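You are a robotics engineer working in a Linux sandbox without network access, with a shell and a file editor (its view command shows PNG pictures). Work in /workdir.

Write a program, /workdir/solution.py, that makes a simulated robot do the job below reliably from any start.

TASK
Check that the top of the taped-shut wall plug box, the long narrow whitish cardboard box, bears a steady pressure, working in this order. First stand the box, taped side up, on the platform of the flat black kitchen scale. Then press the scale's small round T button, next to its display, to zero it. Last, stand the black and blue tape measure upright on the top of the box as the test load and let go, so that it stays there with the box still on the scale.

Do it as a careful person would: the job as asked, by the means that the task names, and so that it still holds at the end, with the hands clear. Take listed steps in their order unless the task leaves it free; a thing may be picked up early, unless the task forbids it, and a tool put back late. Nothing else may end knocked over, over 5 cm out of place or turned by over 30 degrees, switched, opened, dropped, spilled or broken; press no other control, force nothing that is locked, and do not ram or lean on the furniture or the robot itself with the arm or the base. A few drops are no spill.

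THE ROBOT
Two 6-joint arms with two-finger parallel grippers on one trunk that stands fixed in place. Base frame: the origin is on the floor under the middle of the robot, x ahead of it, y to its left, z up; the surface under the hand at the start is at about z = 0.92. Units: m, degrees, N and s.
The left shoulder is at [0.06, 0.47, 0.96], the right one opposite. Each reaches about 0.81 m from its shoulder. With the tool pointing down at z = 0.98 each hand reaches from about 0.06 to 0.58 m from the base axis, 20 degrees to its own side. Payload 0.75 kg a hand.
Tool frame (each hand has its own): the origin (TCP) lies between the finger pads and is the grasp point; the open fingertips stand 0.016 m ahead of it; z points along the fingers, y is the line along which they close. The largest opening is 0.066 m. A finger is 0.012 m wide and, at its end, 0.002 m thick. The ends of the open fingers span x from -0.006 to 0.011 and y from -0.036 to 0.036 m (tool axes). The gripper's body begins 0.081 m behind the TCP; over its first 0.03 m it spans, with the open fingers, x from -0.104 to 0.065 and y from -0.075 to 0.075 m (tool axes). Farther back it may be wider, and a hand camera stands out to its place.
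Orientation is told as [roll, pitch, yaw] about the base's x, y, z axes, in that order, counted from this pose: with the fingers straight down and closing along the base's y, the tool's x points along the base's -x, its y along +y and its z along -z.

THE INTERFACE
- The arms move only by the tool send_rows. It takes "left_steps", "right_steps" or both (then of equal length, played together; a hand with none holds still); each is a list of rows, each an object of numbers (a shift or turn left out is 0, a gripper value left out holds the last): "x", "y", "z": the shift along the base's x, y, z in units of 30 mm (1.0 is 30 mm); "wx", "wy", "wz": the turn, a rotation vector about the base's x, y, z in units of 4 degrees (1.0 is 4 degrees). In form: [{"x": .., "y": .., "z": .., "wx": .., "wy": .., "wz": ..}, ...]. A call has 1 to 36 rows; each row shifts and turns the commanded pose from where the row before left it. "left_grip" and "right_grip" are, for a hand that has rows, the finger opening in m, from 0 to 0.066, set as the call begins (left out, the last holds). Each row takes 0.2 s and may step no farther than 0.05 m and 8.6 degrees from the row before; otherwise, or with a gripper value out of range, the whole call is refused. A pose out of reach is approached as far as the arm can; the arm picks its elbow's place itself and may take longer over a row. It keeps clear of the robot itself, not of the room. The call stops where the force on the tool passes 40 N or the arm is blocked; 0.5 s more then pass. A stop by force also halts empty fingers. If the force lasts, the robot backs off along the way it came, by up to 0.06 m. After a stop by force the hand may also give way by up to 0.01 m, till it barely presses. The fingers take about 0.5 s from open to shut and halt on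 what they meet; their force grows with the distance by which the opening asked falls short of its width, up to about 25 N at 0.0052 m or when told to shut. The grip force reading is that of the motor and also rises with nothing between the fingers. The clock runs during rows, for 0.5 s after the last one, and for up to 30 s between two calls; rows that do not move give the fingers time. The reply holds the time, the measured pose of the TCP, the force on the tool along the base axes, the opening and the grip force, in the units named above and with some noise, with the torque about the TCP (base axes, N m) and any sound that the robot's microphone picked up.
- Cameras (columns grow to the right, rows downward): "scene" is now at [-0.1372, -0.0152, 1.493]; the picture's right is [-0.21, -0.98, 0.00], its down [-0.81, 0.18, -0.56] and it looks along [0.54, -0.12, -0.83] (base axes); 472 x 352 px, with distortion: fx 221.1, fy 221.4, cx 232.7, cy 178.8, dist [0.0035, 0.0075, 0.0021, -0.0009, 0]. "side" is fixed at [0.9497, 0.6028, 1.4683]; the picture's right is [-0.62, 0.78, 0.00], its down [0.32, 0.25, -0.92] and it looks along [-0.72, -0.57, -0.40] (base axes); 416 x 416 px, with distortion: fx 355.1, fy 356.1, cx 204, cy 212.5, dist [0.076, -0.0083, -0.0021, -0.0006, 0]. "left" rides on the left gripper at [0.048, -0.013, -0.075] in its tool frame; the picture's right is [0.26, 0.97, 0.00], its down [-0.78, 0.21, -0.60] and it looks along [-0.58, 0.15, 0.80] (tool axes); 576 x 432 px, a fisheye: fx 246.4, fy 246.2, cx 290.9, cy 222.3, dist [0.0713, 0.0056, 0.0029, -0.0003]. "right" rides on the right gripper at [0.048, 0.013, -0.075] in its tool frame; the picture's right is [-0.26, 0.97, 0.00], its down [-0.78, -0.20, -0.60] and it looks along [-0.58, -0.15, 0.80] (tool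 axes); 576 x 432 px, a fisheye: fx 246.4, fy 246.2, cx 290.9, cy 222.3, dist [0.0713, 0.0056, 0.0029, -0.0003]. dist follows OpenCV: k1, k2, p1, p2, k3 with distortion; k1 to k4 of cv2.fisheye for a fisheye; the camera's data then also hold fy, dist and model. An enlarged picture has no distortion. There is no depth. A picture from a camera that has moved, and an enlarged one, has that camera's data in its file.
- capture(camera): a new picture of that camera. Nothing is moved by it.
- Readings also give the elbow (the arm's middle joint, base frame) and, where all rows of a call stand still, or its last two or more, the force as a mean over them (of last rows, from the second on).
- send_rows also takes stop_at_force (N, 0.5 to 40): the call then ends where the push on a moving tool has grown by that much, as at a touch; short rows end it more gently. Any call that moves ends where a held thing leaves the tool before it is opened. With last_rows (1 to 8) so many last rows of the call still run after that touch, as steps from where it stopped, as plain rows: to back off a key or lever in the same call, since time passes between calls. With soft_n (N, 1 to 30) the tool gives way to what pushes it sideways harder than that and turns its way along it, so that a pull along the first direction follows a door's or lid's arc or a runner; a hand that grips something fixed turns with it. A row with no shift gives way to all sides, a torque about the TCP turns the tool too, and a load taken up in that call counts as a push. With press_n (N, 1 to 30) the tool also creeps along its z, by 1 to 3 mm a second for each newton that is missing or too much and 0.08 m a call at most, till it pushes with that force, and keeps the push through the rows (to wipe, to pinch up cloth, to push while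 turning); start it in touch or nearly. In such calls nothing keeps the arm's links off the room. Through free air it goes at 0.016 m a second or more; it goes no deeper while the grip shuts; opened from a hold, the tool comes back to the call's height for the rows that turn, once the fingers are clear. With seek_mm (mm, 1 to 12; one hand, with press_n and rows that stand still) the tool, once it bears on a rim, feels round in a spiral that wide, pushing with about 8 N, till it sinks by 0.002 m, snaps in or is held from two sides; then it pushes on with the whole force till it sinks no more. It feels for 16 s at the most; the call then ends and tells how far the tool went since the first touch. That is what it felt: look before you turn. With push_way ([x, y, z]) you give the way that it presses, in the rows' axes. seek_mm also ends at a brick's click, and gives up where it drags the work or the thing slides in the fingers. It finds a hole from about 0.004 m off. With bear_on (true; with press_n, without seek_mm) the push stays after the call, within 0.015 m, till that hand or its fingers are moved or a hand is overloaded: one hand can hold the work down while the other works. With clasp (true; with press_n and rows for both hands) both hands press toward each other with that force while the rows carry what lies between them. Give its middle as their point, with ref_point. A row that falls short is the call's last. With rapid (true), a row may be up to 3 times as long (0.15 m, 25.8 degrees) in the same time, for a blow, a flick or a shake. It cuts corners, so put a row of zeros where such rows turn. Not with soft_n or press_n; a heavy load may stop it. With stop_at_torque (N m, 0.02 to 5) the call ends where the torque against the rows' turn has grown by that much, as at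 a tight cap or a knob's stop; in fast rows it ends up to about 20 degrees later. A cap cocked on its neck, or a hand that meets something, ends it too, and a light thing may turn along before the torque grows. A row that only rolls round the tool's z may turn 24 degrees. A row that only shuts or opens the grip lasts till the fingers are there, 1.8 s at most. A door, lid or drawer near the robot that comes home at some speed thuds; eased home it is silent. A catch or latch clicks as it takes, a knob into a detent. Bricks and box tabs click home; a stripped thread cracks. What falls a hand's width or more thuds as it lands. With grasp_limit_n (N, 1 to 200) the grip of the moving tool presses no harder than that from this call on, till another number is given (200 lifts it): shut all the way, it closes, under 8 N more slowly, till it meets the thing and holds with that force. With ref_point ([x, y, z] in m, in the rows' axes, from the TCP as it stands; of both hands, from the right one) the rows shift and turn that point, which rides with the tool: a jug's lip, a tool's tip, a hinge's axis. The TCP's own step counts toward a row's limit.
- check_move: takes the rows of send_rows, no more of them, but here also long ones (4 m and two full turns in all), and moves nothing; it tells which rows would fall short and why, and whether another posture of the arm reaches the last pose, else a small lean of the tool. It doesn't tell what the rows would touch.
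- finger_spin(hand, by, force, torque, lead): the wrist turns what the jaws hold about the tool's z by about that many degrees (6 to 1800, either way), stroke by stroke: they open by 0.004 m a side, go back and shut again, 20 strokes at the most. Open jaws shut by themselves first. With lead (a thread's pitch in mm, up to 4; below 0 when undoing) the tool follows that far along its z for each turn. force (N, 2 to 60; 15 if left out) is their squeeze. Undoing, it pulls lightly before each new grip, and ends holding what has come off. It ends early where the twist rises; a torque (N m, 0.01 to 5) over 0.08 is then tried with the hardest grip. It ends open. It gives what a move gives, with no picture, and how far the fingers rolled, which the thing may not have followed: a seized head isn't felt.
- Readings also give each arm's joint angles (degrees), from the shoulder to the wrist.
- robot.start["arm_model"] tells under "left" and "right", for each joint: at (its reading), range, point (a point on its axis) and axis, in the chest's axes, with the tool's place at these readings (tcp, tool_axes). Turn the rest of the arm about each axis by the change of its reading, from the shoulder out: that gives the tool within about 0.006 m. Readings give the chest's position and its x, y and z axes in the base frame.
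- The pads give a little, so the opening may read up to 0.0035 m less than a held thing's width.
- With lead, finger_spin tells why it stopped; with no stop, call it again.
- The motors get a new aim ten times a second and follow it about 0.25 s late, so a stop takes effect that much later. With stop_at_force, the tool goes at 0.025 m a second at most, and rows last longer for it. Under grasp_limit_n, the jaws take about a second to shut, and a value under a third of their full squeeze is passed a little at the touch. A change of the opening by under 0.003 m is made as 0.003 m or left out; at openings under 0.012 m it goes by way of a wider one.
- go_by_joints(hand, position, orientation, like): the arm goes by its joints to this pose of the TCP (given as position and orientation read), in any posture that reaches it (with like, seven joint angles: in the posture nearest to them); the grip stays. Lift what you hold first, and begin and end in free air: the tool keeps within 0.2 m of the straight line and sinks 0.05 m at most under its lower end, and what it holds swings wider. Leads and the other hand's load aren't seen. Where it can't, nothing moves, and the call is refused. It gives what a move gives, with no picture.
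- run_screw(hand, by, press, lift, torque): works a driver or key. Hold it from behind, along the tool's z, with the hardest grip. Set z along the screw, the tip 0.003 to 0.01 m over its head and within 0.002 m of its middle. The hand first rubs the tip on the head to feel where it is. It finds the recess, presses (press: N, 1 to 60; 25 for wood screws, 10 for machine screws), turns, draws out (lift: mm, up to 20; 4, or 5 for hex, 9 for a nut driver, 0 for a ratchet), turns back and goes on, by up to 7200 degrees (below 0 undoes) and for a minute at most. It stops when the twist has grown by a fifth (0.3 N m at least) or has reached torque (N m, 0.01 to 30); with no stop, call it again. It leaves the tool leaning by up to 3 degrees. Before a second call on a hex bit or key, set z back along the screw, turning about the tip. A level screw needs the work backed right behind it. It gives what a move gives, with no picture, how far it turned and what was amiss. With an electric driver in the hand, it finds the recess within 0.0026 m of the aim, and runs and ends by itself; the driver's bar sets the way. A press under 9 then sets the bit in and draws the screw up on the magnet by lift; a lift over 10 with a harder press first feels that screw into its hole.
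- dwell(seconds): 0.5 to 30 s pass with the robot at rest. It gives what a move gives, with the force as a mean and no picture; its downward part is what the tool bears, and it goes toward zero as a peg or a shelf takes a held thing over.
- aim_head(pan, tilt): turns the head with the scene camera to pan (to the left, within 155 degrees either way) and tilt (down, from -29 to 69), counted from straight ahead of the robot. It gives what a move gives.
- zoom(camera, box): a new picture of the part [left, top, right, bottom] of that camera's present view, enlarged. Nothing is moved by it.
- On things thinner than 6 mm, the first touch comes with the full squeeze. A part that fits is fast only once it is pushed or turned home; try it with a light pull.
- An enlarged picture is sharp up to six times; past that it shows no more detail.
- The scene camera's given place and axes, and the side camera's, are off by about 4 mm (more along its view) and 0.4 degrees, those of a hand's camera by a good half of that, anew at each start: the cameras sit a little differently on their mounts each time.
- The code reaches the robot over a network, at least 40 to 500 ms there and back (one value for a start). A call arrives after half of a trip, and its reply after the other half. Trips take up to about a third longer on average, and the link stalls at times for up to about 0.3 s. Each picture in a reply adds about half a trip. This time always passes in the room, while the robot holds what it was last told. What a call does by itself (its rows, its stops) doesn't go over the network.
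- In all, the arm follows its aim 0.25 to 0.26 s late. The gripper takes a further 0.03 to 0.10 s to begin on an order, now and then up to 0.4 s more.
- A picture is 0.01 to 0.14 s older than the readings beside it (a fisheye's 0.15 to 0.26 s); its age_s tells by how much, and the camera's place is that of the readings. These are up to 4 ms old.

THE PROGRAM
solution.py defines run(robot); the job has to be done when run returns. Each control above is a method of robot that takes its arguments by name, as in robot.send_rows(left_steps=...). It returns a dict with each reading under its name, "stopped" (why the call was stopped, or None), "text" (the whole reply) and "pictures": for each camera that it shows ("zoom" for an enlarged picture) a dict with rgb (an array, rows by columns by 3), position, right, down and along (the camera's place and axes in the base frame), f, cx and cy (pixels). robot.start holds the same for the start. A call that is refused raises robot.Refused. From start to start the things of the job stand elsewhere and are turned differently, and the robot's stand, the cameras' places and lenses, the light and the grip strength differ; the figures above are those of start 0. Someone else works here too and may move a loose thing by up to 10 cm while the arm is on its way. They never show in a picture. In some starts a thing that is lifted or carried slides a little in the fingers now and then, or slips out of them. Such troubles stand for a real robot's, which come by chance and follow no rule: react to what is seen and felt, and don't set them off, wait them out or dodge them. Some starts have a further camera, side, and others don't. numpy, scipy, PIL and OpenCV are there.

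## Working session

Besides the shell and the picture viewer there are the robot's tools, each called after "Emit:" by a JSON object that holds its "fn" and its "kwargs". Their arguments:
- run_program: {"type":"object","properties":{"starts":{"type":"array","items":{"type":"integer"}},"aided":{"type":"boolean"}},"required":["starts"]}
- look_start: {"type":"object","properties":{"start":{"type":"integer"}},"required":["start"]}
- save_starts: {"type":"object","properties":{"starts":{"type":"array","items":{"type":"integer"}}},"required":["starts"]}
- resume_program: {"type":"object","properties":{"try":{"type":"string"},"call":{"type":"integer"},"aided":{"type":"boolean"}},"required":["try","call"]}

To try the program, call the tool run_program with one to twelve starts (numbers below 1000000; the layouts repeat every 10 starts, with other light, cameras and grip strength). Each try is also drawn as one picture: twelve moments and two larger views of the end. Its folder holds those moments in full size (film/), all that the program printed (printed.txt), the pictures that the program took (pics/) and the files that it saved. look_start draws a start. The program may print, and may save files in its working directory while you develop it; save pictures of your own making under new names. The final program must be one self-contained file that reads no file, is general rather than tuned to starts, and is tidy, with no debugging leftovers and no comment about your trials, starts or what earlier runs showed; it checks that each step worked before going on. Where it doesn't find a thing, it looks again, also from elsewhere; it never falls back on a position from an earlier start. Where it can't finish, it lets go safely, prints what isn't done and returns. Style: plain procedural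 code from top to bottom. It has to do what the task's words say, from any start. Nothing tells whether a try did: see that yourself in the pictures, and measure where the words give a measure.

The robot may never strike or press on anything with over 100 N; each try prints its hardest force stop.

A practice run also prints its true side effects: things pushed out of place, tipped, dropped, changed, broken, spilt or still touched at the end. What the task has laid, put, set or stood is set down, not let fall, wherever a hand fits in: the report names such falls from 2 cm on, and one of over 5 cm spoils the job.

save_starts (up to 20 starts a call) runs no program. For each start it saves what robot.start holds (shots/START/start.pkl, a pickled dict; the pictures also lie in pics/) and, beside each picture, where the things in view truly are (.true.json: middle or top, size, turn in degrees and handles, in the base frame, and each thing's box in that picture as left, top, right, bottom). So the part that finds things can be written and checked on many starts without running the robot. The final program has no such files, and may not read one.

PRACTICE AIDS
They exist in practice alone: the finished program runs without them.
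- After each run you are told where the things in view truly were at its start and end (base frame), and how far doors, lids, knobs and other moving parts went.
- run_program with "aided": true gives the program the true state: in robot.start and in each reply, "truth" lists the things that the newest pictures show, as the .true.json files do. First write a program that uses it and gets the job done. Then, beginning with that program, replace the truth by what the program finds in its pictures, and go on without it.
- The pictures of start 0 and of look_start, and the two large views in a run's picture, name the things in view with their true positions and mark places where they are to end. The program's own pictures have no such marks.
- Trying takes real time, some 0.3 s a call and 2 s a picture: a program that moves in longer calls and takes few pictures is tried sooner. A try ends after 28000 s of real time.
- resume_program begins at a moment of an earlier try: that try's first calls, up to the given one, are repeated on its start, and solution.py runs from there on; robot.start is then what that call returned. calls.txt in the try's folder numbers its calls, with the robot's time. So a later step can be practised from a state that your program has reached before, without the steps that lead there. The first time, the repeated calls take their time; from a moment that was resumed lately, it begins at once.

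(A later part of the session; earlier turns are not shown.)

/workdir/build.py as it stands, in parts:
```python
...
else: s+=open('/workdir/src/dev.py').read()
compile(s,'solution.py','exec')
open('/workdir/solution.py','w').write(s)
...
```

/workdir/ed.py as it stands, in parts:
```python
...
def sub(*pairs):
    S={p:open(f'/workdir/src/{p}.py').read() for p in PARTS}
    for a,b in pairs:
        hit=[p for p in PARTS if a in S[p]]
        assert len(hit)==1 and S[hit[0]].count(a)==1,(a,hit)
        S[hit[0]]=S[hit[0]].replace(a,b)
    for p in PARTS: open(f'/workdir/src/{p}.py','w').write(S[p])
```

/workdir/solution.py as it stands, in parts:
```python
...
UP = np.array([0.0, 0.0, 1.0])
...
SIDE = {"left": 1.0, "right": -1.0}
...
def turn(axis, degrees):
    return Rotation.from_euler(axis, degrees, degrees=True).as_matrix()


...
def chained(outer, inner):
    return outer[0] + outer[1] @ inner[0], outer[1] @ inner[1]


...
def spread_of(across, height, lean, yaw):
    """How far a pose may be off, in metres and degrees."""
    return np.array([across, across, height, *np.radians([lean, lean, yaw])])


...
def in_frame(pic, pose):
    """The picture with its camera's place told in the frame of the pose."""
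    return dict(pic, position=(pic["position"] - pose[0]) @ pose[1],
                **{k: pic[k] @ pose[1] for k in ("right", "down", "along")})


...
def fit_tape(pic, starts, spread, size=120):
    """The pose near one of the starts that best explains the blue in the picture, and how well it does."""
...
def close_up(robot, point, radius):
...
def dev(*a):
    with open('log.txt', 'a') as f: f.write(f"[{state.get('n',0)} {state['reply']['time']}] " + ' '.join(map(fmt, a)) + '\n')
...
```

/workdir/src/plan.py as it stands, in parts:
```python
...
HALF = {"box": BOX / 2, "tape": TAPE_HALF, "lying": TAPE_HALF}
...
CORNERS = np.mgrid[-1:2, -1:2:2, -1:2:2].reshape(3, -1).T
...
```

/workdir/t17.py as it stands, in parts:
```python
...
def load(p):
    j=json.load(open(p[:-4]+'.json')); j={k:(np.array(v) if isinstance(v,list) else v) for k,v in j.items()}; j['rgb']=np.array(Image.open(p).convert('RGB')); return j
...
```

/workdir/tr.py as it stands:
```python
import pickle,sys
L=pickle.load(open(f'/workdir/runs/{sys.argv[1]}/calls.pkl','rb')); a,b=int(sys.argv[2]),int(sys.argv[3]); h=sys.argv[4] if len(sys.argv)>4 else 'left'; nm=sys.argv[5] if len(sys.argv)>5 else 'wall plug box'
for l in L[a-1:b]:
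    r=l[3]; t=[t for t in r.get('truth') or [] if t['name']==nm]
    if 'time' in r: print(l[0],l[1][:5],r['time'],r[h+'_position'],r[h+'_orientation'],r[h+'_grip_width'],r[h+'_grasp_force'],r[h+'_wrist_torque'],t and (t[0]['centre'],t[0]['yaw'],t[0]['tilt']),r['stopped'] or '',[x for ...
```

```bash
cd /workdir && cat > t22.py <<'E'
import pickle,glob,numpy as np,sys
for f in sorted(glob.glob('runs/01[23467]_*/calls.pkl')):
    L=pickle.load(open(f,'rb')); out=[]; w0=None
    for l in L:
        r=l[3]
        if 'time' not in r or not r.get('truth'): continue
        t=[t for t in r['truth'] if t['name']=='tape measure']
        for h in('left','right'):
            w=r[h+'_grip_width']
            if t and 0.028<w<0.04 and np.linalg.norm(np.array(t[0]['centre'])-r[h+'_position'])<0.08:
                out.append((l[0],round(w*1e3,1),round((r[h+'_position'][2]-t[0]['centre'][2])*1e3),t[0]['tilt']))
    if out:
        w=[o[1] for o in out]; dz=[o[2] for o in out]
        print(f[5:-10],'w0',w[0],'w',min(w),max(w),'dz0',dz[0],min(dz),max(dz),'tilt',max(o[3] for o in out), 'first3', w[1:4])
E
python3 t22.py
```

```text
012_start15 w0 32.2 w 31.7 32.2 dz0 6 1 7 tilt 4 first3 [32.0, 32.0, 32.0]
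012_start2 w0 31.7 w 31.7 31.7 dz0 16 11 16 tilt 4 first3 [31.7, 31.7, 31.7]
012_start3 w0 31.7 w 31.7 32.0 dz0 12 2 12 tilt 7 first3 [31.7, 31.7, 32.0]
012_start4 w0 31.6 w 31.6 31.8 dz0 13 12 21 tilt 3 first3 [31.6, 31.6, 31.6]
012_start6 w0 31.8 w 31.8 31.8 dz0 11 5 17 tilt 4 first3 [31.8, 31.8, 31.8]
012_start7 w0 32.2 w 31.9 32.2 dz0 29 10 30 tilt 12 first3 [32.2, 32.2, 32.2]
012_start8 w0 32.0 w 31.7 32.0 dz0 11 11 15 tilt 3 first3 [32.0, 32.0, 32.0]
012_start9 w0 32.0 w 32.0 32.0 dz0 9 0 9 tilt 4 first3 [32.0, 32.0, 32.0]
013_start20 w0 31.7 w 31.7 31.7 dz0 5 5 10 tilt 2 first3 [31.7, 31.7, 31.7]
013_start21 w0 31.6 w 31.6 31.6 dz0 4 2 4 tilt 4 first3 [31.6, 31.6, 31.6]
013_start23 w0 31.7 w 31.7 31.7 dz0 14 3 14 tilt 4 first3 [31.7, 31.7, 31.7]
013_start25 w0 32.2 w 31.9 32.2 dz0 6 4 13 tilt 5 first3 [32.2, 32.2, 32.2]
013_start26 w0 31.7 w 31.7 31.7 dz0 9 3 9 tilt 3 first3 [31.7, 31.7, 31.7]
013_start28 w0 32.0 w 31.9 32.0 dz0 12 10 12 tilt 3 first3 [31.9, 31.9, 31.9]
013_start29 w0 32.3 w 31.8 32.3 dz0 9 1 9 tilt 4 first3 [32.3, 32.3, 32.3]
013_start32 w0 31.7 w 31.7 31.7 dz0 15 12 15 tilt 4 first3 [31.7, 31.7, 31.7]
013_start34 w0 31.7 w 31.7 31.7 dz0 13 10 13 tilt 3 first3 [31.7, 31.7, 31.7]
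013_start37 w0 31.7 w 31.7 31.7 dz0 31 11 31 tilt 12 first3 [31.7, 31.7, 31.7]
013_start43 w0 31.9 w 31.6 31.9 dz0 12 1 12 tilt 3 first3 [31.9, 31.9, 31.9]
013_start54 w0 31.7 w 31.7 31.7 dz0 13 10 14 tilt 3 first3 [31.7, 31.7, 31.7]
014_start60 w0 31.8 w 31.7 31.8 dz0 8 7 13 tilt 2 first3 [31.7, 31.7, 31.7]
014_start61 w0 31.6 w 31.6 31.6 dz0 5 3 5 tilt 4 first3 [31.6, 31.6, 31.6]
014_start62 w0 32.0 w 31.7 32.0 dz0 11 9 11 tilt 4 first3 [32.0, 32.0, 32.0]
014_start63 w0 31.9 w 31.9 31.9 dz0 13 1 13 tilt 4 first3 [31.9, 31.9, 31.9]
014_start64 w0 31.7 w 31.7 31.7 dz0 12 9 13 tilt 2 first3 [31.7, 31.7, 31.7]
014_start65 w0 32.6 w 31.8 32.6 dz0 10 3 11 tilt 5 first3 [32.6, 32.6, 32.6]
014_start66 w0 31.8 w 31.8 31.8 dz0 8 5 9 tilt 4 first3 [31.8, 31.8, 31.8]
014_start67 w0 31.9 w 31.5 31.9 dz0 28 8 29 tilt 15 first3 [31.9, 31.9, 31.5]
014_start68 w0 31.6 w 31.6 32.0 dz0 13 12 13 tilt 3 first3 [31.6, 31.6, 31.6]
014_start69 w0 32.4 w 31.7 32.4 dz0 10 1 10 tilt 4 first3 [32.4, 32.4, 32.4]
014_start71 w0 32.4 w 31.9 32.4 dz0 4 1 4 tilt 3 first3 [32.4, 32.4, 32.4]
014_start76 w0 31.9 w 31.6 32.2 dz0 10 6 11 tilt 3 first3 [31.9, 31.9, 31.9]
016_start100 w0 31.7 w 31.7 31.7 dz0 6 5 10 tilt 2 first3 [31.7, 31.7, 31.7]
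016_start410 w0 31.7 w 31.7 33.2 dz0 5 5 41 tilt 2 first3 [33.2, 31.7, 31.7]
016_start411 w0 31.7 w 31.7 31.7 dz0 2 0 4 tilt 4 first3 [31.7, 31.7, 31.7]
016_start412 w0 31.7 w 31.7 31.7 dz0 14 10 14 tilt 3 first3 [31.7, 31.7, 31.7]
016_start413 w0 31.6 w 31.6 31.6 dz0 13 3 13 tilt 4 first3 [31.6, 31.6, 31.6]
016_start414 w0 31.7 w 31.7 31.7 dz0 12 9 12 tilt 3 first3 [31.7, 31.7, 31.7]
016_start415 w0 31.6 w 31.6 32.0 dz0 6 1 9 tilt 5 first3 [31.6, 31.6, 31.6]
016_start416 w0 31.6 w 31.6 31.6 dz0 9 4 17 tilt 4 first3 [31.6, 31.6, 31.6]
016_start417 w0 31.6 w 31.6 31.9 dz0 29 11 30 tilt 12 first3 [31.6, 31.6, 31.6]
016_start418 w0 32.0 w 31.6 32.0 dz0 9 9 48 tilt 2 first3 [32.0, 31.6]
016_start420 w0 31.7 w 31.7 31.7 dz0 4 4 17 tilt 2 first3 [31.7, 31.7, 31.7]
017_start1 w0 31.5 w 31.5 31.9 dz0 4 3 14 tilt 43 first3 [31.5, 31.5, 31.5]
017_start3 w0 31.7 w 31.7 31.7 dz0 9 9 12 tilt 42 first3 [31.7, 31.7, 31.7]
017_start7 w0 31.9 w 31.6 31.9 dz0 22 -8 22 tilt 51 first3 [31.9, 31.9, 31.9]
017_start9 w0 32.0 w 32.0 32.0 dz0 17 8 17 tilt 44 first3 [32.0, 32.0, 32.0]
```

```bash
cd /workdir && grep -n 'grip\|carried\|plan\|STOP\|left\|ROUND' runs/016_start410/log.txt | tail -14 | cut -c1-200; python3 tr.py 016_start410 120 136 right 'tape measure' | cut -c1-200
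```

```text
30:[45 74.0] carried <[0.4906, -0.028, 1.0439] [-178.9, 52.5, 131.0]> 0.0588 TRUE [0.509, -0.06, 1.02] yaw 131.0 tilt 3 z [0.97, 1.069]
32:[48 78.2] carried <[0.5221, -0.0596, 1.0453] [-178.9, 52.5, 131.0]> 0.0588 TRUE [0.541, -0.091, 1.021] yaw 131.0 tilt 3 z [0.971, 1.071]
34:[52 82.7] carried <[0.5193, -0.0601, 1.0186] [-179.1, 51.0, 131.1]> 0.0588 TRUE [0.538, -0.091, 0.994] yaw 131.0 tilt 4 z [0.941, 1.046]
38:[62 101.9] left TRUE [0.537, -0.092, 0.983] yaw 130.0 tilt 0 z [0.938, 1.028]
41:[68 101.9] ROUND load TRUE [0.537, -0.092, 0.983] yaw 130.0 tilt 0 z [0.938, 1.028] TRUE [0.3, -0.288, 0.953] yaw 4.0 tilt 1 z [0.92, 0.987]
58:[97 154.8] ROUND zero TRUE [0.537, -0.092, 0.983] yaw 130.0 tilt 0 z [0.938, 1.028] TRUE [0.3, -0.288, 0.953] yaw 4.0 tilt 1 z [0.92, 0.987]
59:[97 154.8] plan tape right <[-0.004, 0.0, 0.01] [180.0, 45.0, 180.0]> <[0.5439, -0.0926, 1.0615] [0.0, 0.0, 40.0]>
75:[114 191.1] grip 0.0317 23.8 <[-0.0033, -0.0, 0.0086] [177.9, 44.5, 178.4]> TRUE [0.3, -0.289, 0.954] yaw 4.0 tilt 0 z [0.92, 0.987]
76:[116 193.9] carried <[0.2938, -0.2946, 0.996] [178.8, 44.1, -177.3]> 0.0317 TRUE [0.3, -0.29, 0.96] yaw 6.0 tilt 1 z [0.926, 0.994]
77:[117 198.4] carried <[0.3993, -0.2152, 1.11] [175.2, 44.6, -143.5]> 0.0317 TRUE [0.401, -0.21, 1.069] yaw 42.0 tilt 2 z [1.035, 1.104]
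79:[121 206.1] carried <[0.5384, -0.0942, 1.1068] [178.2, 44.2, -141.1]> 0.0317 TRUE [0.54, -0.089, 1.066] yaw 42.0 tilt 1 z [1.031, 1.1]
80:[123 208.6] carried <[0.5384, -0.0946, 1.0997] [177.7, 46.5, -142.2]> 0.0317 TRUE [0.54, -0.088, 1.06] yaw 41.0 tilt 1 z [1.026, 1.094]
85:[131 223.7] left TRUE [0.539, -0.089, 1.061] yaw 41.0 tilt 0 z [1.027, 1.095]
88:[137 223.7] ROUND load TRUE [0.537, -0.092, 0.983] yaw 130.0 tilt 0 z [0.938, 1.028] TRUE [0.539, -0.089, 1.061] yaw 41.0 tilt 0 z [1.027, 1.095]
120 send_ 205.1 [0.5385, -0.094, 1.1049] [2.3, -44.1, 38.2] 0.0317 24.1 [0.28, -0.21, -0.01] ([0.54, -0.089, 1.064], 42.0, 1)  []
121 send_ 206.1 [0.5384, -0.0942, 1.1068] [1.8, -44.2, 38.9] 0.0317 23.9 [0.14, -0.05, -0.02] ([0.54, -0.089, 1.066], 42.0, 1)  []
122 send_ 207.4 [0.5397, -0.0936, 1.1008] [2.1, -46.5, 38.4] 0.0319 24.3 [-0.24, 0.28, 0.05] ([0.541, -0.087, 1.061], 41.0, 0)  []
123 send_ 208.6 [0.5384, -0.0946, 1.0997] [2.3, -46.5, 37.8] 0.0317 24.2 [-0.12, -0.06, -0.11] ([0.54, -0.088, 1.06], 41.0, 1)  []
125 send_ 210.5 [0.5374, -0.0951, 1.0997] [2.3, -46.8, 37.9] 0.0317 23.9 [-0.27, 0.33, 0.04] ([0.539, -0.089, 1.06], 41.0, 1)  []
126 send_ 211.5 [0.5366, -0.096, 1.0995] [2.3, -47.3, 37.8] 0.0317 24.0 [-0.22, 0.18, -0.05] ([0.539, -0.089, 1.06], 41.0, 1)  []
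127 send_ 212.4 [0.5368, -0.0958, 1.0992] [2.4, -47.6, 37.8] 0.0317 24.8 [-0.27, 0.28, 0.08] ([0.539, -0.089, 1.06], 41.0, 1)  []
128 send_ 213.4 [0.5369, -0.096, 1.0987] [2.4, -48.2, 37.7] 0.0317 23.9 [-0.2, 0.26, 0.09] ([0.539, -0.089, 1.06], 41.0, 0)  []
129 send_ 215.2 [0.5338, -0.0947, 1.0697] [1.9, -44.4, 38.5] 0.0657 0.1 [0.28, -0.19, -0.01] ([0.539, -0.089, 1.061], 41.0, 0)  []
130 send_ 218.3 [0.5079, -0.1153, 1.1236] [2.1, -41.4, 38.6] 0.0657 0.0 [0.24, -0.19, 0.05] ([0.539, -0.089, 1.061], 41.0, 0)  []
131 send_ 223.7 [0.2741, -0.5237, 1.1841] [1.1, -9.9, -9.9] 0.0657 0.1 [-0.15, -0.29, -0.1] ([0.539, -0.089, 1.061], 41.0, 0)  []
```

```bash
cd /workdir && cat src/things.py src/edges.py src/dev.py | sed -n 1,230p
```

```text
# The box and the fingers in a picture

BENCH = 0.92
BOX = np.array([0.200, 0.060, 0.090])
SCALE_HEIGHT = 0.018
FINGER = np.array([[0.0083, 0.034, 0.0175], [-0.0024, 0.034, 0.0175], [0.019, 0.0537, -0.033],
                   [-0.0237, 0.0392, -0.05], [0.0004, 0.0359, -0.006], [-0.0167, 0.0401, -0.058],
                   [0.0014, 0.0356, -0.002], [0.0111, 0.0383, -0.045], [-0.0154, 0.0394, -0.0575],
                   [0.0174, 0.0396, -0.0579]])
FINGER_HOLES = np.array([[0.012, 0.041, -0.0634], [0.0003, 0.0408, -0.0634], [-0.0111, 0.0404, -0.0635]])
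ORIGIN = (np.zeros(3), np.eye(3))


def spread_of(across, height, lean, yaw):
    """How far a pose may be off, in metres and degrees."""
    return np.array([across, across, height, *np.radians([lean, lean, yaw])])


def box_edges(pose, eye):
    """The outline of the box as seen from the eye, each edge with the box on its left."""
    eye = (eye - pose[0]) @ pose[1]
    sides = []
    for k in range(3):
        for sign in (-1, 1):
            if sign * eye[k] > BOX[k] / 2 + 0.04 * np.linalg.norm(eye):
                n, u, v = sign * np.eye(3)[k], sign * np.eye(3)[(k + 1) % 3], np.eye(3)[(k + 2) % 3]
                ring = [tuple((n + a * u + b * v) * BOX / 2) for a, b in ((-1, -1), (1, -1), (1, 1), (-1, 1))]
                sides += [(ring[i - 1], ring[i]) for i in range(4)]
    return dotted([e for e in sides if e[::-1] not in sides], 0.007, 16)


def fit_edges(pic, layer, pose, edges_of, spread, blurs):
    """The pose near the given one whose edges best match the picture, and the share of them found."""
    slope = {blur: slopes(layer, blur) for blur in set(blurs)}
    fits = []
    for seed in range(4):
        edges = edges_of(pose, pic["position"])
        x = climb(lambda x, blur: edge_score(pic, slope[blur], shifted(pose, x), edges, 0.6).mean(axis=1),
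                  spread, blurs, seed)
        edges = edges_of(shifted(pose, x), pic["position"])
        x, found, inside = snap(pic, layer, pose, edges, x, spread, 0.1)
        count = max(inside.sum(), 30)
        sharp = edge_score(pic, slope[blurs[-1]], shifted(pose, x), edges, 0.6).sum() / count
        fits.append((sharp - 0.004 * np.square(x / spread).sum(), shifted(pose, x), found.sum() / count))
    return max(fits, key=lambda fit: fit[0])[1:]


def without_print(layer, size):
    return cv2.morphologyEx(layer, cv2.MORPH_CLOSE, cv2.getStructuringElement(cv2.MORPH_ELLIPSE, (size, size)))


def fit_box(pic, pose, spread, in_front=None):
    """The box's pose and the share of its outline found; in_front is the hull of what may hide it."""
    def edges_of(pose, eye):
        points, ways = box_edges(pose, eye)
        if in_front is None:
            return points, ways
        hull = cv2.convexHull(project(pic, in_front).astype(np.float32))
        depth = np.array([cv2.pointPolygonTest(hull, uv.tolist(), True) for uv in project(pic, placed(pose, points))])
        free = depth <= max(0, np.percentile(depth, 20))
        return points[free], ways[free]

    layer = without_print(whiteness(pic), 7)
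    return fit_edges(pic, layer, pose, edges_of, spread, (8, 6, 5, 4, 3, 3, 2, 2, 1.5, 1.5, 1, 1))


def finger_edges():
    """The edges and screw holes of both open fingers, in the tool's frame."""
    pairs = ((0, 1), (0, 2), (1, 3), (4, 5), (6, 7), (8, 9))
    points, ways = dotted([(FINGER[a], FINGER[b]) for a, b in pairs], 0.003, 4)
    ring = np.array([turn("y", degrees)[:, 0] for degrees in range(0, 360, 45)])
    points = np.concatenate([points] + [hole + 0.0013 * ring for hole in FINGER_HOLES])
    ways = np.concatenate([ways] + [np.roll(ring, 2, axis=0)] * len(FINGER_HOLES))
    return np.r_[points, points * [1, -1, 1]], np.r_[ways, ways * [1, -1, 1]]


def in_frame(pic, pose):
    """The picture with its camera's place told in the frame of the pose."""
    return dict(pic, position=(pic["position"] - pose[0]) @ pose[1],
                **{k: pic[k] @ pose[1] for k in ("right", "down", "along")})


def fit_fingers(pic):
    """Where the open fingers show in a picture told in the tool's frame, and the share of their edges found."""
    layer, edges, spread = whiteness(pic), finger_edges(), spread_of(0.004, 0.006, 0.5, 0.5)
    slope = {blur: slopes(layer, blur) for blur in (3, 2, 1)}

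    def score(x, blur):
        return np.abs(edge_score(pic, slope[blur], shifted(ORIGIN, x), edges, 0.25)).mean(axis=1)

    fits = [snap(pic, layer, ORIGIN, edges, climb(score, spread, (3, 3, 2, 2, 1, 1, 1), seed), spread, 0.06, False)
            for seed in range(5)]
    x, found, _ = max(fits, key=lambda fit: score(fit[0][None], 1)[0])
    return shifted(ORIGIN, x), found.mean()


def sample(layer, uv):
    flat = uv.reshape(-1, uv.shape[-2], 2).astype(np.float32)
    return cv2.remap(layer, flat, None, cv2.INTER_LINEAR, borderValue=0).reshape(uv.shape[:-1])


def whiteness(pic):
    """Brightness on a log scale, in which wood and other warm colours count less."""
    rgb = pic["rgb"].astype(np.float32)
    least = rgb.min(axis=2)
    warmth = cv2.GaussianBlur(rgb[..., 0] - rgb[..., 2], (0, 0), 0.8)
    return np.log(np.maximum(least - 0.8 * np.maximum(warmth - 0.08 * least, 0), 0.5 * least) + 15)


def dotted(segments, spacing, least):
    """Points along the segments, and the direction at each."""
    points, ways = [], []
    for a, b in segments:
        a, b = np.asarray(a, float), np.asarray(b, float)
        length = np.linalg.norm(b - a)
        n = max(least, int(length / spacing))
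        points += [a + (b - a) * (i + 1) / (n + 1) for i in range(n)]
        ways += [(b - a) / length] * n
    return np.array(points), np.array(ways)


def shifted(pose, x):
    """The pose moved by x: a shift in the base frame, then a turn about its own origin."""
    x = np.asarray(x, float)
    return pose[0] + x[..., :3], Rotation.from_rotvec(x[..., 3:]).as_matrix() @ pose[1]


def placed(pose, points):
    return pose[0][..., None, :] + points @ np.swapaxes(pose[1], -1, -2)


def edge_pixels(pic, pose, edges):
    """Where the edge points show, and the unit normals to their left."""
    uv = project(pic, placed(pose, edges[0]))
    way = project(pic, placed(pose, edges[0] + 0.001 * edges[1])) - uv
    return uv, way[..., ::-1] * [1, -1] / (np.linalg.norm(way, axis=-1, keepdims=True) + 1e-9)


def slopes(layer, blur):
    soft = cv2.GaussianBlur(layer, (0, 0), blur)
    return [cv2.Sobel(soft, cv2.CV_32F, 1 - k, k, scale=2.5 * blur / 8) for k in (0, 1)]


def edge_score(pic, slope, pose, edges, step):
    uv, normal = edge_pixels(pic, pose, edges)
    return np.tanh((sample(slope[0], uv) * normal[..., 0] + sample(slope[1], uv) * normal[..., 1]) / step)


def climb(score, spread, blurs, seed, count=900):
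    """Cross-entropy search for the offset that scores best, from coarse to fine."""
    random = np.random.default_rng(seed)
    best, cover = np.zeros(len(spread)), np.diag(np.square(spread))
    for blur in blurs:
        x = random.multivariate_normal(best, cover, count)
        x[0] = best
        value = score(x, blur) - 0.004 * np.square(x / spread).sum(axis=1)
        elite = x[np.argsort(-value)[:count // 25]]
        best = elite[:4].mean(axis=0)
        cover = 1.3 * (elite - best).T @ (elite - best) / len(elite) + np.diag(np.square(0.01 * spread))
    return best


def nearest_steps(layer, uv, normal, reach, signed):
    offsets = np.arange(-reach - 2, reach + 2.1, 0.25)
    rays = uv[:, None] + offsets[None, :, None] * normal[:, None]
    rise = ndimage.gaussian_filter1d(sample(layer, rays), 3.0, order=1)[:, 8:-8] * 10
    rise = rise if signed else np.abs(rise)
    k = np.argmax(rise, axis=1)
    height, width = layer.shape
    inside = (np.abs(uv - [width / 2, height / 2]) < [width / 2 - reach - 3, height / 2 - reach - 3]).all(axis=1)
    return offsets[8:-8][k], rise.max(axis=1) * ((k > 0) & (k < rise.shape[1] - 1)), inside


def snap(pic, layer, pose, edges, x, spread, step, signed=True):
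    """Least-squares fit of the edges to the nearest steps in brightness, and the share that found one."""
    for reach in (4, 3, 2, 2):
        uv, normal = edge_pixels(pic, shifted(pose, x), edges)
        offset, rise, inside = nearest_steps(layer, uv, normal, reach, signed)
        good = inside & (rise > step)
        goal = (uv + offset[:, None] * normal)[good]

        def misfit(y):
            off = ((project(pic, placed(shifted(pose, y), edges[0][good])) - goal) * normal[good]).sum(axis=1)
            return np.r_[off / np.sqrt(np.sqrt(1 + off * off / 0.25)), y / spread]

        x = least_squares(misfit, x, x_scale=spread, max_nfev=15).x
    return x, good & (np.abs(offset) <= 1.0), inside


import pickle, os
LOG = []
def fmt(a):
    if isinstance(a, tuple) and len(a) == 2 and np.shape(a[1]) == (3, 3):
        e = Rotation.from_matrix(a[1]).as_euler('xyz', degrees=True)
        return f"<{np.round(a[0], 4).tolist()} {np.round(e, 1).tolist()}>"
    if isinstance(a, np.ndarray): return str(np.round(a, 1).tolist())
    if isinstance(a, (float, np.floating)): return f"{a:.4g}"
    return str(a)
def dev(*a):
    with open('log.txt', 'a') as f: f.write(f"[{state.get('n',0)} {state['reply']['time']}] " + ' '.join(map(fmt, a)) + '\n')
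class Spy:
    def __init__(s, r): s.r = r; s.start = r.start; s.Refused = r.Refused
    def __getattr__(s, name):
        def call(**k):
            out = getattr(s.r, name)(**k); state['n'] = state.get('n', 0) + 1
            if out.get('truth'): state.setdefault('truth', {}).update({t['name']: t for t in out['truth']})
            LOG.append((state['n'], name, {a: b for a, b in k.items() if 'steps' not in a}, {a: b for a, b in out.items() if a not in ('pictures',)}, {h: state.get(h) for h in SIDE}, {h: state.get((h, 'fingers')) for h in SIDE}))
            return out
        return call
def true(name):
    t = state.get('truth', {}).get({'box': 'wall plug box', 'tape': 'tape measure', 'lying': 'tape measure', 'scale': 'kitchen scale tare button'}[name])
    if t and name == 'scale': return f"TRUE button {t['centre']} now {t['now']}"
    return t and f"TRUE {t['centre']} yaw {t['yaw']} tilt {t['tilt']} z {t['foot_top_z']}"
KEPT = []
def keep(kind, pic, guess, spread, pose, share, extra=None):
    KEPT.append(dict(n=state.get('n'), kind=kind, pic=pic, guess=guess, spread=spread, pose=pose, share=share, extra=extra, truth=dict(state.get('truth', {})), tool={h: read_pose(h) for h in SIDE}))
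_run = run
def run(robot):
    try: _run(Spy(robot))
    finally: pickle.dump(LOG, open('calls.pkl', 'wb')); pickle.dump(KEPT, open('kept.pkl', 'wb'))
```

```bash
cd /workdir && cat > t23.py <<'E'
import pickle,glob,numpy as np,cv2,sys
ims=[]
for f in sorted(glob.glob('runs/016_*/kept.pkl')):
    for k in pickle.load(open(f,'rb')):
        if k['kind']=='box' and k['extra'] is not None:
            im=cv2.resize(k['pic']['rgb'][:,60:520],None,fx=0.68,fy=0.68,interpolation=cv2.INTER_AREA).copy()
            cv2.putText(im,f[9:-9],(4,14),0,0.5,(255,255,0),1); ims.append(im); break
while len(ims)%4: ims.append(ims[0]*0)
cv2.imwrite('v/m.png',np.vstack([np.hstack(ims[i:i+4]) for i in range(0,len(ims),4)])[...,::-1])
E
python3 t23.py
```

```text
(no output)
```

View /workdir/v/m.png

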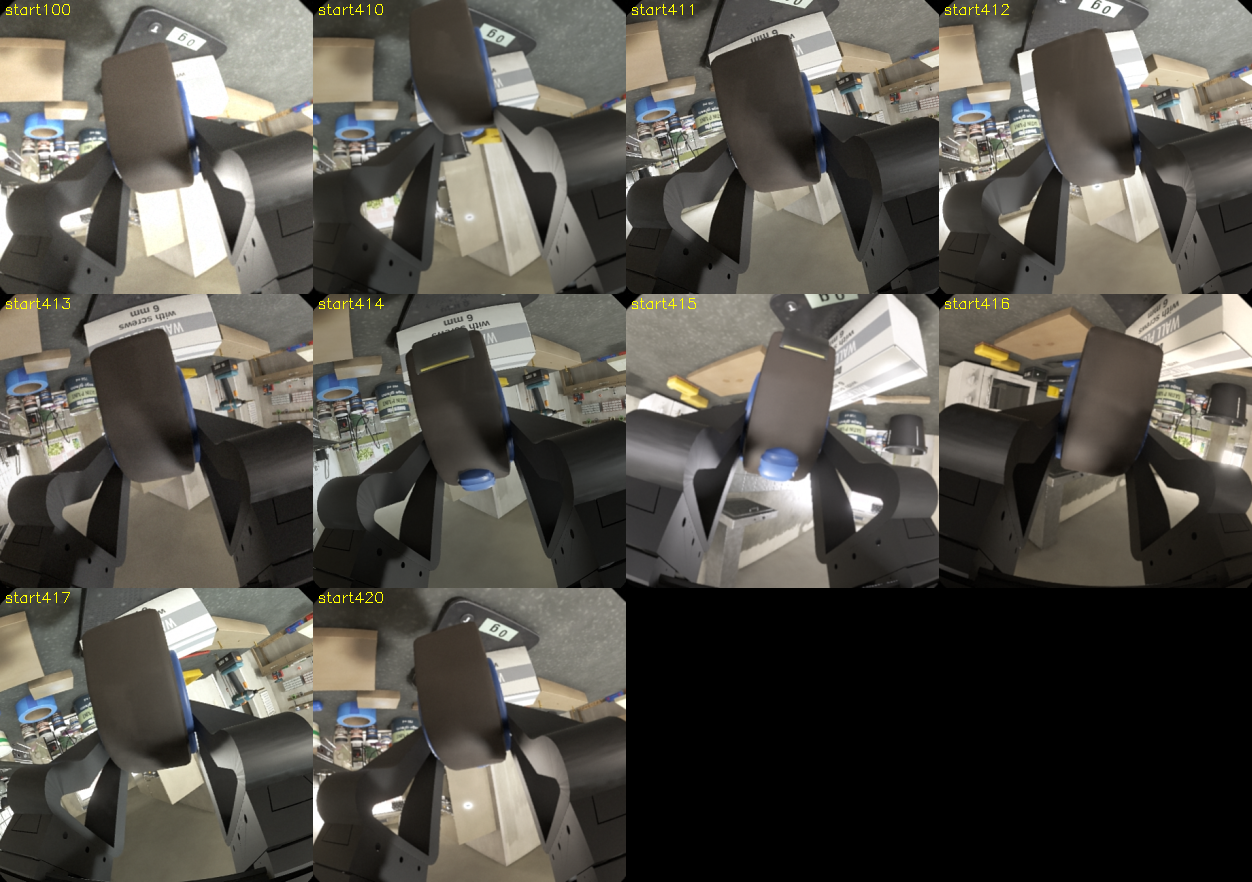

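```bash
cd /workdir && cp -r src src_017 && for f in arm edges things tape scale find look plan job; do diff src_016/$f.py src/$f.py | sed "s/^/$f: /" | cut -c1-170; done | grep -v '^arm' | head -190
```

```text
look: 36a37,43
look: > def read_display(robot, scale):
look: >     pic = close_up(robot, placed(scale, DISPLAY[None])[0], 0.09)
look: >     spread = spread_of(0.004, 0.002, 0.3, 1)
look: >     pose, share = fit_edges(pic, whiteness(pic), scale, panel_edges, spread, (6, 4, 3, 2, 1))
look: >     return display_text(pic, pose) if share > 0.6 else None
look: > 
look: > 
look: 38,40c45,51
look: <     pose, share = fit_scale(close_up(robot, guess[0], 0.14), guess, spread_of(0.008, 0.006, 0.5, 4))
look: <     dev("scale", pose, share)  #DEV
look: <     return pose if share > 0.6 else None
look: ---
look: >     pic = close_up(robot, guess[0], 0.14)
look: >     for yaw in (0, 180):
look: >         pose, share = fit_scale(pic, (guess[0], guess[1] @ turn("z", yaw)), spread_of(0.008, 0.006, 0.5, 4))
look: >         dev("scale", pose, share)  #DEV
look: >         if share > 0.5 and read_display(robot, pose):
look: >             return pose
look: >     return None
look: 47c58
look: <     return pose if share > 0.7 else None
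look: ---
look: >     return pose if share > 0.7 and read_display(robot, pose) else None
look: 51,52c62,64
look: <     starts = [(guess[0], turn("z", yaw)) for yaw in range(0, 360, 20)]
look: <     pose, match = fit_tape(close_up(robot, guess[0], 0.09), starts, spread_of(0.012, 0.005, 0.6, 12))
look: ---
look: >     """The tape measure's pose, standing or, where that fits clearly better, lying on its side."""
look: >     pic, turns = close_up(robot, guess[0], 0.09), [turn("z", yaw) for yaw in range(0, 360, 20)]
look: >     pose, match = fit_tape(pic, [(guess[0], R) for R in turns], spread_of(0.012, 0.005, 0.6, 12))
look: 53a66,71
look: >     if match < 0.94:
look: >         starts = [(guess[0] - 0.012 * UP, R @ turn("x", side)) for R in turns for side in (-90, 90)]
look: >         lying, better = fit_tape(pic, starts, spread_of(0.012, 0.005, 4, 12))
look: >         dev("lying", lying, better)  #DEV
look: >         if better > max(match + 0.02, 0.9):
look: >             return lying
look: 70,76d87
look: < def read_display(robot, scale):
look: <     pic = close_up(robot, placed(scale, DISPLAY[None])[0], 0.09)
look: <     spread = spread_of(0.004, 0.002, 0.3, 1)
look: <     pose, share = fit_edges(pic, whiteness(pic), scale, panel_edges, spread, (6, 4, 3, 2, 1))
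look: <     return display_text(pic, pose) if share > 0.6 else None
look: < 
look: < 
look: 85c96
look: <     if kind == "tape":
look: ---
look: >     if kind in ("tape", "lying"):
plan: 5,7c5,10
plan: < HALF = {"box": BOX / 2, "tape": np.array([0.036, 0.020, 0.0335])}
plan: < GRASP = {"box": np.array([-0.032, 0.0, 0.023]), "tape": np.array([-0.004, 0.0, 0.010])}
plan: < TILTS = {"box": range(25, 56, 5), "tape": range(25, 61, 5)}
plan: ---
plan: > # The kinds of things moved are the "box", the standing "tape" measure and, after a fall, the "lying" one.
plan: > TAPE_HALF = np.array([0.036, 0.020, 0.0335])
plan: > HALF = {"box": BOX / 2, "tape": TAPE_HALF, "lying": TAPE_HALF}
plan: > GRASP = {"box": [-0.032, 0.0, 0.023], "tape": [-0.004, 0.0, 0.010], "lying": [-0.002, 0.0, 0.030]}
plan: > TILTS = {"box": range(25, 56, 5), "tape": range(25, 61, 5), "lying": (-80, -60, -52, -44, -36, 36, 44, 52, 60, 80)}
plan: > CLEARANCE = {"box": 0.025, "tape": 0.025, "lying": 0.005}
plan: 11c14
plan: < HOVER = {"box": 0.03, "tape": 0.04}
plan: ---
plan: > HOVER = {"box": 0.03, "tape": 0.04, "lying": 0.03}
plan: 35a39,46
plan: > def hold_on(kind, end, tilt):
plan: >     """The tool's pose in the thing's frame. Lying, the tape measure fits in the fingers only across its round top."""
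plan: >     if kind == "lying":
plan: >         R = tool_axes(end + 90, tilt)
plan: >         return GRASP[kind] - R @ [0.003, 0.0, 0.0175], R
plan: >     return turn("z", end) @ GRASP[kind], tool_axes(end, tilt)
plan: > 
plan: > 
plan: 39,40c50
plan: <     A hold is the tool's pose in the thing's frame. A landing is the tool's azimuth there, the thing's middle, and
plan: <     the point from which it is brought in."""
plan: ---
plan: >     A landing is the thing's axes there when held from behind, its middle, and the point it is brought in from."""
plan: 43c53
plan: <         hold = turn("z", end) @ GRASP[kind], tool_axes(end, tilt)
plan: ---
plan: >         hold = hold_on(kind, end, tilt)
plan: 45,46c55,56
plan: <         for azimuth, middle, entry in landings:
plan: <             goal = middle, turn("z", azimuth - end)
plan: ---
plan: >         for axes, middle, entry in landings:
plan: >             goal = middle, axes @ turn("z", end)
plan: 56,57c66,68
plan: <                 if worst < 1 and all(gap(swept, *other) > 0.025 for other in others):
plan: <                     plans.append((max(worst, 0.6) + 0.016 * tilt + 8 * lift, hand, hold, route, goal))
plan: ---
plan: >                 lowest = min(placed(pose, GRIPPER[2:])[:, 2].min() for pose in tools) - BENCH
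plan: >                 if worst < 1 and lowest > 0.022 and all(gap(swept, *other) > CLEARANCE[kind] for other in others):
plan: >                     plans.append((max(worst, 0.6) + 0.016 * abs(tilt) + 8 * lift, hand, hold, route, goal))
plan: 65c76,77
plan: <     return [(a, middle - 0.013 * heading(a), middle - 0.22 * heading(a) - 0.03 * scale[1][:, 0]) for a in azimuths]
plan: ---
plan: >     return [(turn("z", a), middle - 0.013 * heading(a), middle - 0.22 * heading(a) - 0.03 * scale[1][:, 0])
plan: >             for a in azimuths]
plan: 69c81
plan: <     middle = box[0] + (BOX[2] / 2 + HALF["tape"][2]) * UP - short * np.sign(box[1][0, 0]) * box[1][:, 0]
plan: ---
plan: >     middle = box[0] + (BOX[2] / 2 + TAPE_HALF[2]) * UP - short * np.sign(box[1][0, 0]) * box[1][:, 0]
plan: 71c83,95
plan: <     return [(a, middle, middle - 0.08 * heading(a) + 0.10 * front) for a in range(-90, 91, 10)]
plan: ---
plan: >     return [(turn("z", a), middle, middle - 0.08 * heading(a) + 0.10 * front) for a in range(-90, 91, 10)]
plan: > 
plan: > 
plan: > def plan_righting(tape, others):
plan: >     """A plan that stands the lying tape measure on a free spot, or else first turns its top toward the robot."""
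plan: >     stood = [turn("z", yaw) for yaw in range(0, 360, 30)]
plan: >     turned = [turn("z", top) @ turn("y", 90) @ turn("z", side) for top in (150, 180, 210) for side in (-90, 90)]
plan: >     plan = None
plan: >     for options, height in ((stood, TAPE_HALF[2]), (turned, TAPE_HALF[1])):
plan: >         for y in sorted(np.arange(-0.24, 0.17, 0.08), key=lambda y: abs(y - tape[0][1])):
plan: >             spot = np.array([0.325, y, BENCH + height])
plan: >             plan = plan or best_plan("lying", tape, [(axes, spot, spot) for axes in options], others)
plan: >     return plan
plan: 83c107,108
plan: <                 plan = best_plan(kind, start, [(a, spot[0], spot[0]) for a in (azimuth, azimuth + 180)], others)
plan: ---
plan: >                 stops = [(turn("z", a), spot[0], spot[0]) for a in (azimuth, azimuth + 180)]
plan: >                 plan = best_plan(kind, start, stops, others)
job: 6,8c6,10
job: < WIDTH = {"box": (0.054, 0.063), "tape": (0.029, 0.044)}
job: < LOOKS = {"box": ((0.055, 0.11), (0.03, 0.075), (0.012, 0.050)), "tape": ((0.05, 0.09), (0.03, 0.05), (0.02, 0.035))}
job: < SQUEEZE = {"box": 16, "tape": 24}
job: ---
job: > WIDTH = {"box": (0.054, 0.063), "tape": (0.029, 0.044), "lying": (0.052, 0.0657)}
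job: > LOOKS = {"box": ((0.055, 0.11), (0.03, 0.075), (0.012, 0.05)),
job: >          "tape": ((0.05, 0.09), (0.03, 0.05), (0.02, 0.035)),
job: >          "lying": ((0.05, 0.09), (0.03, 0.06), (0.015, 0.04))}
job: > SQUEEZE = {"box": 16, "tape": 24, "lying": 24}
job: 38c40,41
job: <         aside = (standoff(pose, hold, back, up)[0] - read_pose(hand)[0]) @ pose[1][:, 1]
job: ---
job: >         goal = standoff(pose, hold, back, up)
job: >         aside = (goal[0] - read_pose(hand)[0]) @ goal[1][:, 1]
job: 51,52c54,59
job: <     p, R = read_pose(hand)
job: <     hold = (p - pose[0]) @ pose[1] * [1, 0, 1], turn("z", -yaw_of(pose)) @ R
job: ---
job: >     if kind == "lying":
job: >         hold = hold[0] - 0.025 * UP, hold[1]
job: >         settle(robot, hand, chained(pose, hold))
job: >     else:
job: >         p, R = read_pose(hand)
job: >         hold = (p - pose[0]) @ pose[1] * [1, 0, 1], turn("z", -yaw_of(pose)) @ R
job: 122c129
job: <     tape = placed(chained(read_pose(hand), inverse(hold)), 1.15 * CORNERS * HALF["tape"])
job: ---
job: >     tape = placed(chained(read_pose(hand), inverse(hold)), 1.15 * CORNERS * TAPE_HALF)
job: 125c132
job: <         state["bias"] = seen[0] - box[0] + (seen[1][:, 2] - UP) * (BOX[2] / 2 + HALF["tape"][2])
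job: ---
job: >         state["bias"] = seen[0] - box[0] + (seen[1][:, 2] - UP) * (BOX[2] / 2 + TAPE_HALF[2])
job: 221c228
job: <             return "the box or the tape measure wasn't found standing"
job: ---
job: >             return "the " + ("standing box" if box is None else "tape measure") + " wasn't found"
job: 224,225c231,233
job: <         loaded = tape[0][2] > box[0][2] + 0.04
job: <         tape = level(tape, HALF["tape"][2] + (box[0][2] + BOX[2] / 2 if loaded else BENCH))
job: ---
job: >         loaded, standing = tape[0][2] > box[0][2] + 0.04, tape[1][2, 2] > 0.9
job: >         if standing:
job: >             tape = level(tape, TAPE_HALF[2] + (box[0][2] + BOX[2] / 2 if loaded else BENCH))
job: 237,239c245,247
job: <         elif not loaded:
job: <             state["done"] = 2
job: <             plan = plan_move("tape", tape, box, [("box", box)])
job: ---
job: >         elif not (loaded and standing):
job: >             state["done"], others = 2, [] if loaded else [("box", box)]
job: >             plan = plan_move("tape", tape, box, others) if standing else plan_righting(tape, others)
job: 242,243c250,251
job: <             move(robot, "tape", tape, plan, scale, box)
job: <             tape = plan[3]
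job: ---
job: >             move(robot, "tape" if standing else "lying", tape, plan, scale, box)
job: >             tape = plan[3] if standing else None
job: 261c269
job: <             if holding(hand, "box") or holding(hand, "tape"):
job: ---
job: >             if any(holding(hand, kind) for kind in WIDTH):
```

```bash
cd /workdir && cp src_016/plan.py src_016/job.py src/ && cat ed.py && python3 - <<'E'
from ed import sub
sub(('''    """The tape measure's pose, standing or, where that fits clearly better, lying on its side."""
    pic, turns = close_up(robot, guess[0], 0.09), [turn("z", yaw) for yaw in range(0, 360, 20)]
    pose, match = fit_tape(pic, [(guess[0], R) for R in turns], spread_of(0.012, 0.005, 0.6, 12))
''','''    starts = [(guess[0], turn("z", yaw)) for yaw in range(0, 360, 20)]
    pose, match = fit_tape(close_up(robot, guess[0], 0.09), starts, spread_of(0.012, 0.005, 0.6, 12))
'''),
('''    if match < 0.94:
        starts = [(guess[0] - 0.012 * UP, R @ turn("x", side)) for R in turns for side in (-90, 90)]
        lying, better = fit_tape(pic, starts, spread_of(0.012, 0.005, 4, 12))
        dev("lying", lying, better)  #DEV
        if better > max(match + 0.02, 0.9):
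            return lying
''',''),
('''    if kind in ("tape", "lying"):''','''    if kind == "tape":'''))
E
python3 build.py && cat > t24.py <<'E'
import pickle,glob,numpy as np,cv2,sys,time
exec(open('solution.py').read().split('import pickle, os')[0])
ims=[]
for f in sorted(glob.glob(sys.argv[1])):
    L=pickle.load(open(f.replace('kept','calls'),'rb'))
    for k in pickle.load(open(f,'rb')):
        if k['kind']=='box' and k['extra'] is not None:
            C=1.15*CORNERS*HALF['tape']; X=k['extra']; c=X.mean(0)
            R=np.linalg.lstsq(C,X-c,rcond=None)[0].T
            pose=(c,R); pic=in_frame(k['pic'],pose)
            t=time.time()
            starts=[(np.array([0,0,-s]),turn('z',a)) for s in (0.018,0,0.036) for a in (0,180)]
            p,m=fit_tape(pic,starts,spread_of(0.002,0.006,3,2))
            print(f[5:-9],np.round(p[0]*1e3,1),np.round(Rotation.from_matrix(p[1]).as_euler('xyz',degrees=True)),round(m,2),round(time.time()-t,1))
E
python3 t24.py 'runs/01[46]_*/kept.pkl'
```

```text
PARTS=['arm','edges','things','tape','scale','find','look','plan','job']
def sub(*pairs):
    S={p:open(f'/workdir/src/{p}.py').read() for p in PARTS}
    for a,b in pairs:
        hit=[p for p in PARTS if a in S[p]]
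        assert len(hit)==1 and S[hit[0]].count(a)==1,(a,hit)
        S[hit[0]]=S[hit[0]].replace(a,b)
    for p in PARTS: open(f'/workdir/src/{p}.py','w').write(S[p])
1076 lines
014_start60 [ 0.5 -0.3  2.4] [ 2. -0.  1.] 0.97 0.7
014_start61 [ 0.4 -0.1  4.3] [ 2.  0. -0.] 0.97 0.7
014_start62 [0.4 0.1 2.9] [-0. -0. -2.] 0.94 0.8
014_start63 [ 0.9 -0.7  3.2] [-1.  0. -1.] 0.96 0.7
014_start64 [ 0.6 -0.1  2. ] [-1.  1. -2.] 0.96 0.6
014_start65 [ 0.1  0.5 -0.5] [-2.  0.  2.] 0.93 0.8
014_start66 [-0.3  0.6  1.3] [2. 0. 0.] 0.8 0.7
014_start67 [-1.1  2.4 -2.6] [ 3. -0.  0.] 0.97 0.5
014_start68 [ 0.4  0.1 -0.5] [ 0.  2. -1.] 0.96 0.5
014_start69 [ 2.  -0.4  2.9] [-3.  0. -2.] 0.83 0.7
014_start71 [ 0.3 -1.5  3.2] [ 1. -0.  1.] 0.95 0.6
014_start76 [ 0.5 -0.2  1.3] [ 2. -0.  2.] 0.87 0.9
016_start100 [ 1.  -0.4  4.2] [ 1. -0. -0.] 0.92 0.9
016_start410 [  0.6   1.3 -27.9] [ 1. -0. -0.] 0.96 0.9
016_start411 [-0.1 -0.   4.3] [1. 0. 1.] 0.95 0.8
016_start412 [ 0.  -0.3  1.7] [-1.  0. -1.] 0.97 0.5
016_start413 [0.3 0.5 2.2] [-2. -0. -1.] 0.97 0.5
016_start414 [0.5 0.6 2.9] [-1.  2. -1.] 0.97 0.5
016_start415 [-0.   0.4  1. ] [-1.  1.  2.] 0.95 0.5
016_start416 [-0.5  0.9  1.3] [ 3. -0. -1.] 0.88 0.6
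016_start417 [-1.1 -0.5 -1.3] [1. 0. 2.] 0.95 0.5
016_start420 [ 0.9 -0.2 -2.7] [ 1.  0. -1.] 0.97 0.5
```

```bash
cd /workdir && cat > t25.py <<'E'
import pickle,glob,numpy as np,re
exec(open('solution.py').read().split('import pickle, os')[0])
for f in sorted(glob.glob('runs/01[346]_*/kept.pkl')):
    L={l[0]:l for l in pickle.load(open(f.replace('kept','calls'),'rb'))}
    grips=[int(m.group(1)) for m in re.finditer(r'\[(\d+) [\d.]+\] grip 0\.0[56]',open(f.replace('kept.pkl','log.txt')).read())]
    out=[]
    for k in pickle.load(open(f,'rb')):
        if k['kind']!='held': continue
        g=max(x for x in grips if x<=k['n']); hold=k['spread']
        r=L[g][3]; hand=[h for h in SIDE if 0.05<r[h+'_grip_width']<0.064][0]
        b0=r[hand+'_position'][2]-(0.965+hold[0][2])
        b=k['tool'][hand][0][2]-chained(k['pose'],hold)[0][2]
        t=k['truth']['wall plug box']
        out.append((g,round((b-b0)*1e3),t['tilt'],round(k['share'],2)))
    s=''; last=None
    for g,d,t,sh in out:
        s+=(' | ' if g!=last else ' ')+f"{d}"+(f"({t}°)" if t>8 else '')+('?' if sh<=0.65 else ''); last=g
    print(f[5:-9],s)
E
python3 t25.py
```

```text
013_start20  | -5 2 4 4 5 7 9 9
013_start21  | 2 -1 0 0 1 1 1 2
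013_start23  | 7 -7 -7 -7 -6 -7 -6 -7
013_start25  | 5 0 -2 -2 -1 -1 0 0
013_start26  | 7 -4 -3 -2 -1 0 1 1
013_start28  | 21 21 22 21 22 21 21 23
013_start29  | 2 -1 0 1 2 2 3 4
013_start32  | 11 -3 -5 0 1 2 2 3 3 4
013_start34  | 43 44(11°) 44(11°) 44(11°) 45 45 | 3 3 3 4 5 5 6 6
013_start37  | -3 -6 -6 -6 -5 -5 -4 -4
013_start43  | 11 -1 -1 -1 0 -1 1 0
013_start54  | 2 3 3 3 3 4 5 4
014_start60  | 4 14 15 15 16 16 19 19
014_start61  | 2 0 0 0 2 2 3 4
014_start62  | -1 | -3 -2 -2 -2 -2 -1 -1 1
014_start63  | 7 -3 -4 -3 -3 -3 -2 -3
014_start64  | 3 3 | 34 34 35 36 | -6(9°) -6(10°) -6(9°) -7(9°) -6(9°) -6(9°) -2(15°) -3 -5 -5
014_start65  | 8 -1 -1 -1 -1 0 0 0
014_start66  | 7 -3 -2 -2 -1 -1 0 -1
014_start67  | -3 | -4 -4(9°) -3(10°) -2(10°) -2(10°) -1(10°) 0(10°) 1(11°) 0 -1
014_start68  | 4 | 1 1 2 3 4 4 5 6
014_start69  | 13 10 10 11 12 11 12 12
014_start71  | 6 3 4 4 5 5 6 7
014_start76  | -1 -10 -9 -9 -7 -7 -6 -6
016_start100  | 4 12 13 13 13 15 16 17
016_start410  | 6 14 14 16 15 17 18 20
016_start411  | 7 4 5 5 6 6 6 6
016_start412  | -2 -3 -3 -5 -5 -5 -5 -4
016_start413  | 6 -5 -5 -4 -4 -3 -2 -1
016_start414  | -1 | -1 0 0 0 1 1 1 2
016_start415  | 1 -6 -6 -6 -6 -6 -6 -5
016_start416  | -3 -11 -8(11°) -9 -10 -6 -7 -7 -6 -6
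016_start417  | -1 -5 -4 -4 -3 -2 -2 -1
016_start418  | 4 8(10°) 9(11°) 9(11°) 10(12°) 11 11 11 11 12 13
016_start419  | -2 -3 -3 -3 -5 -5 -4 -3
016_start420  | -3 4 5 6 7 8 9 10
```

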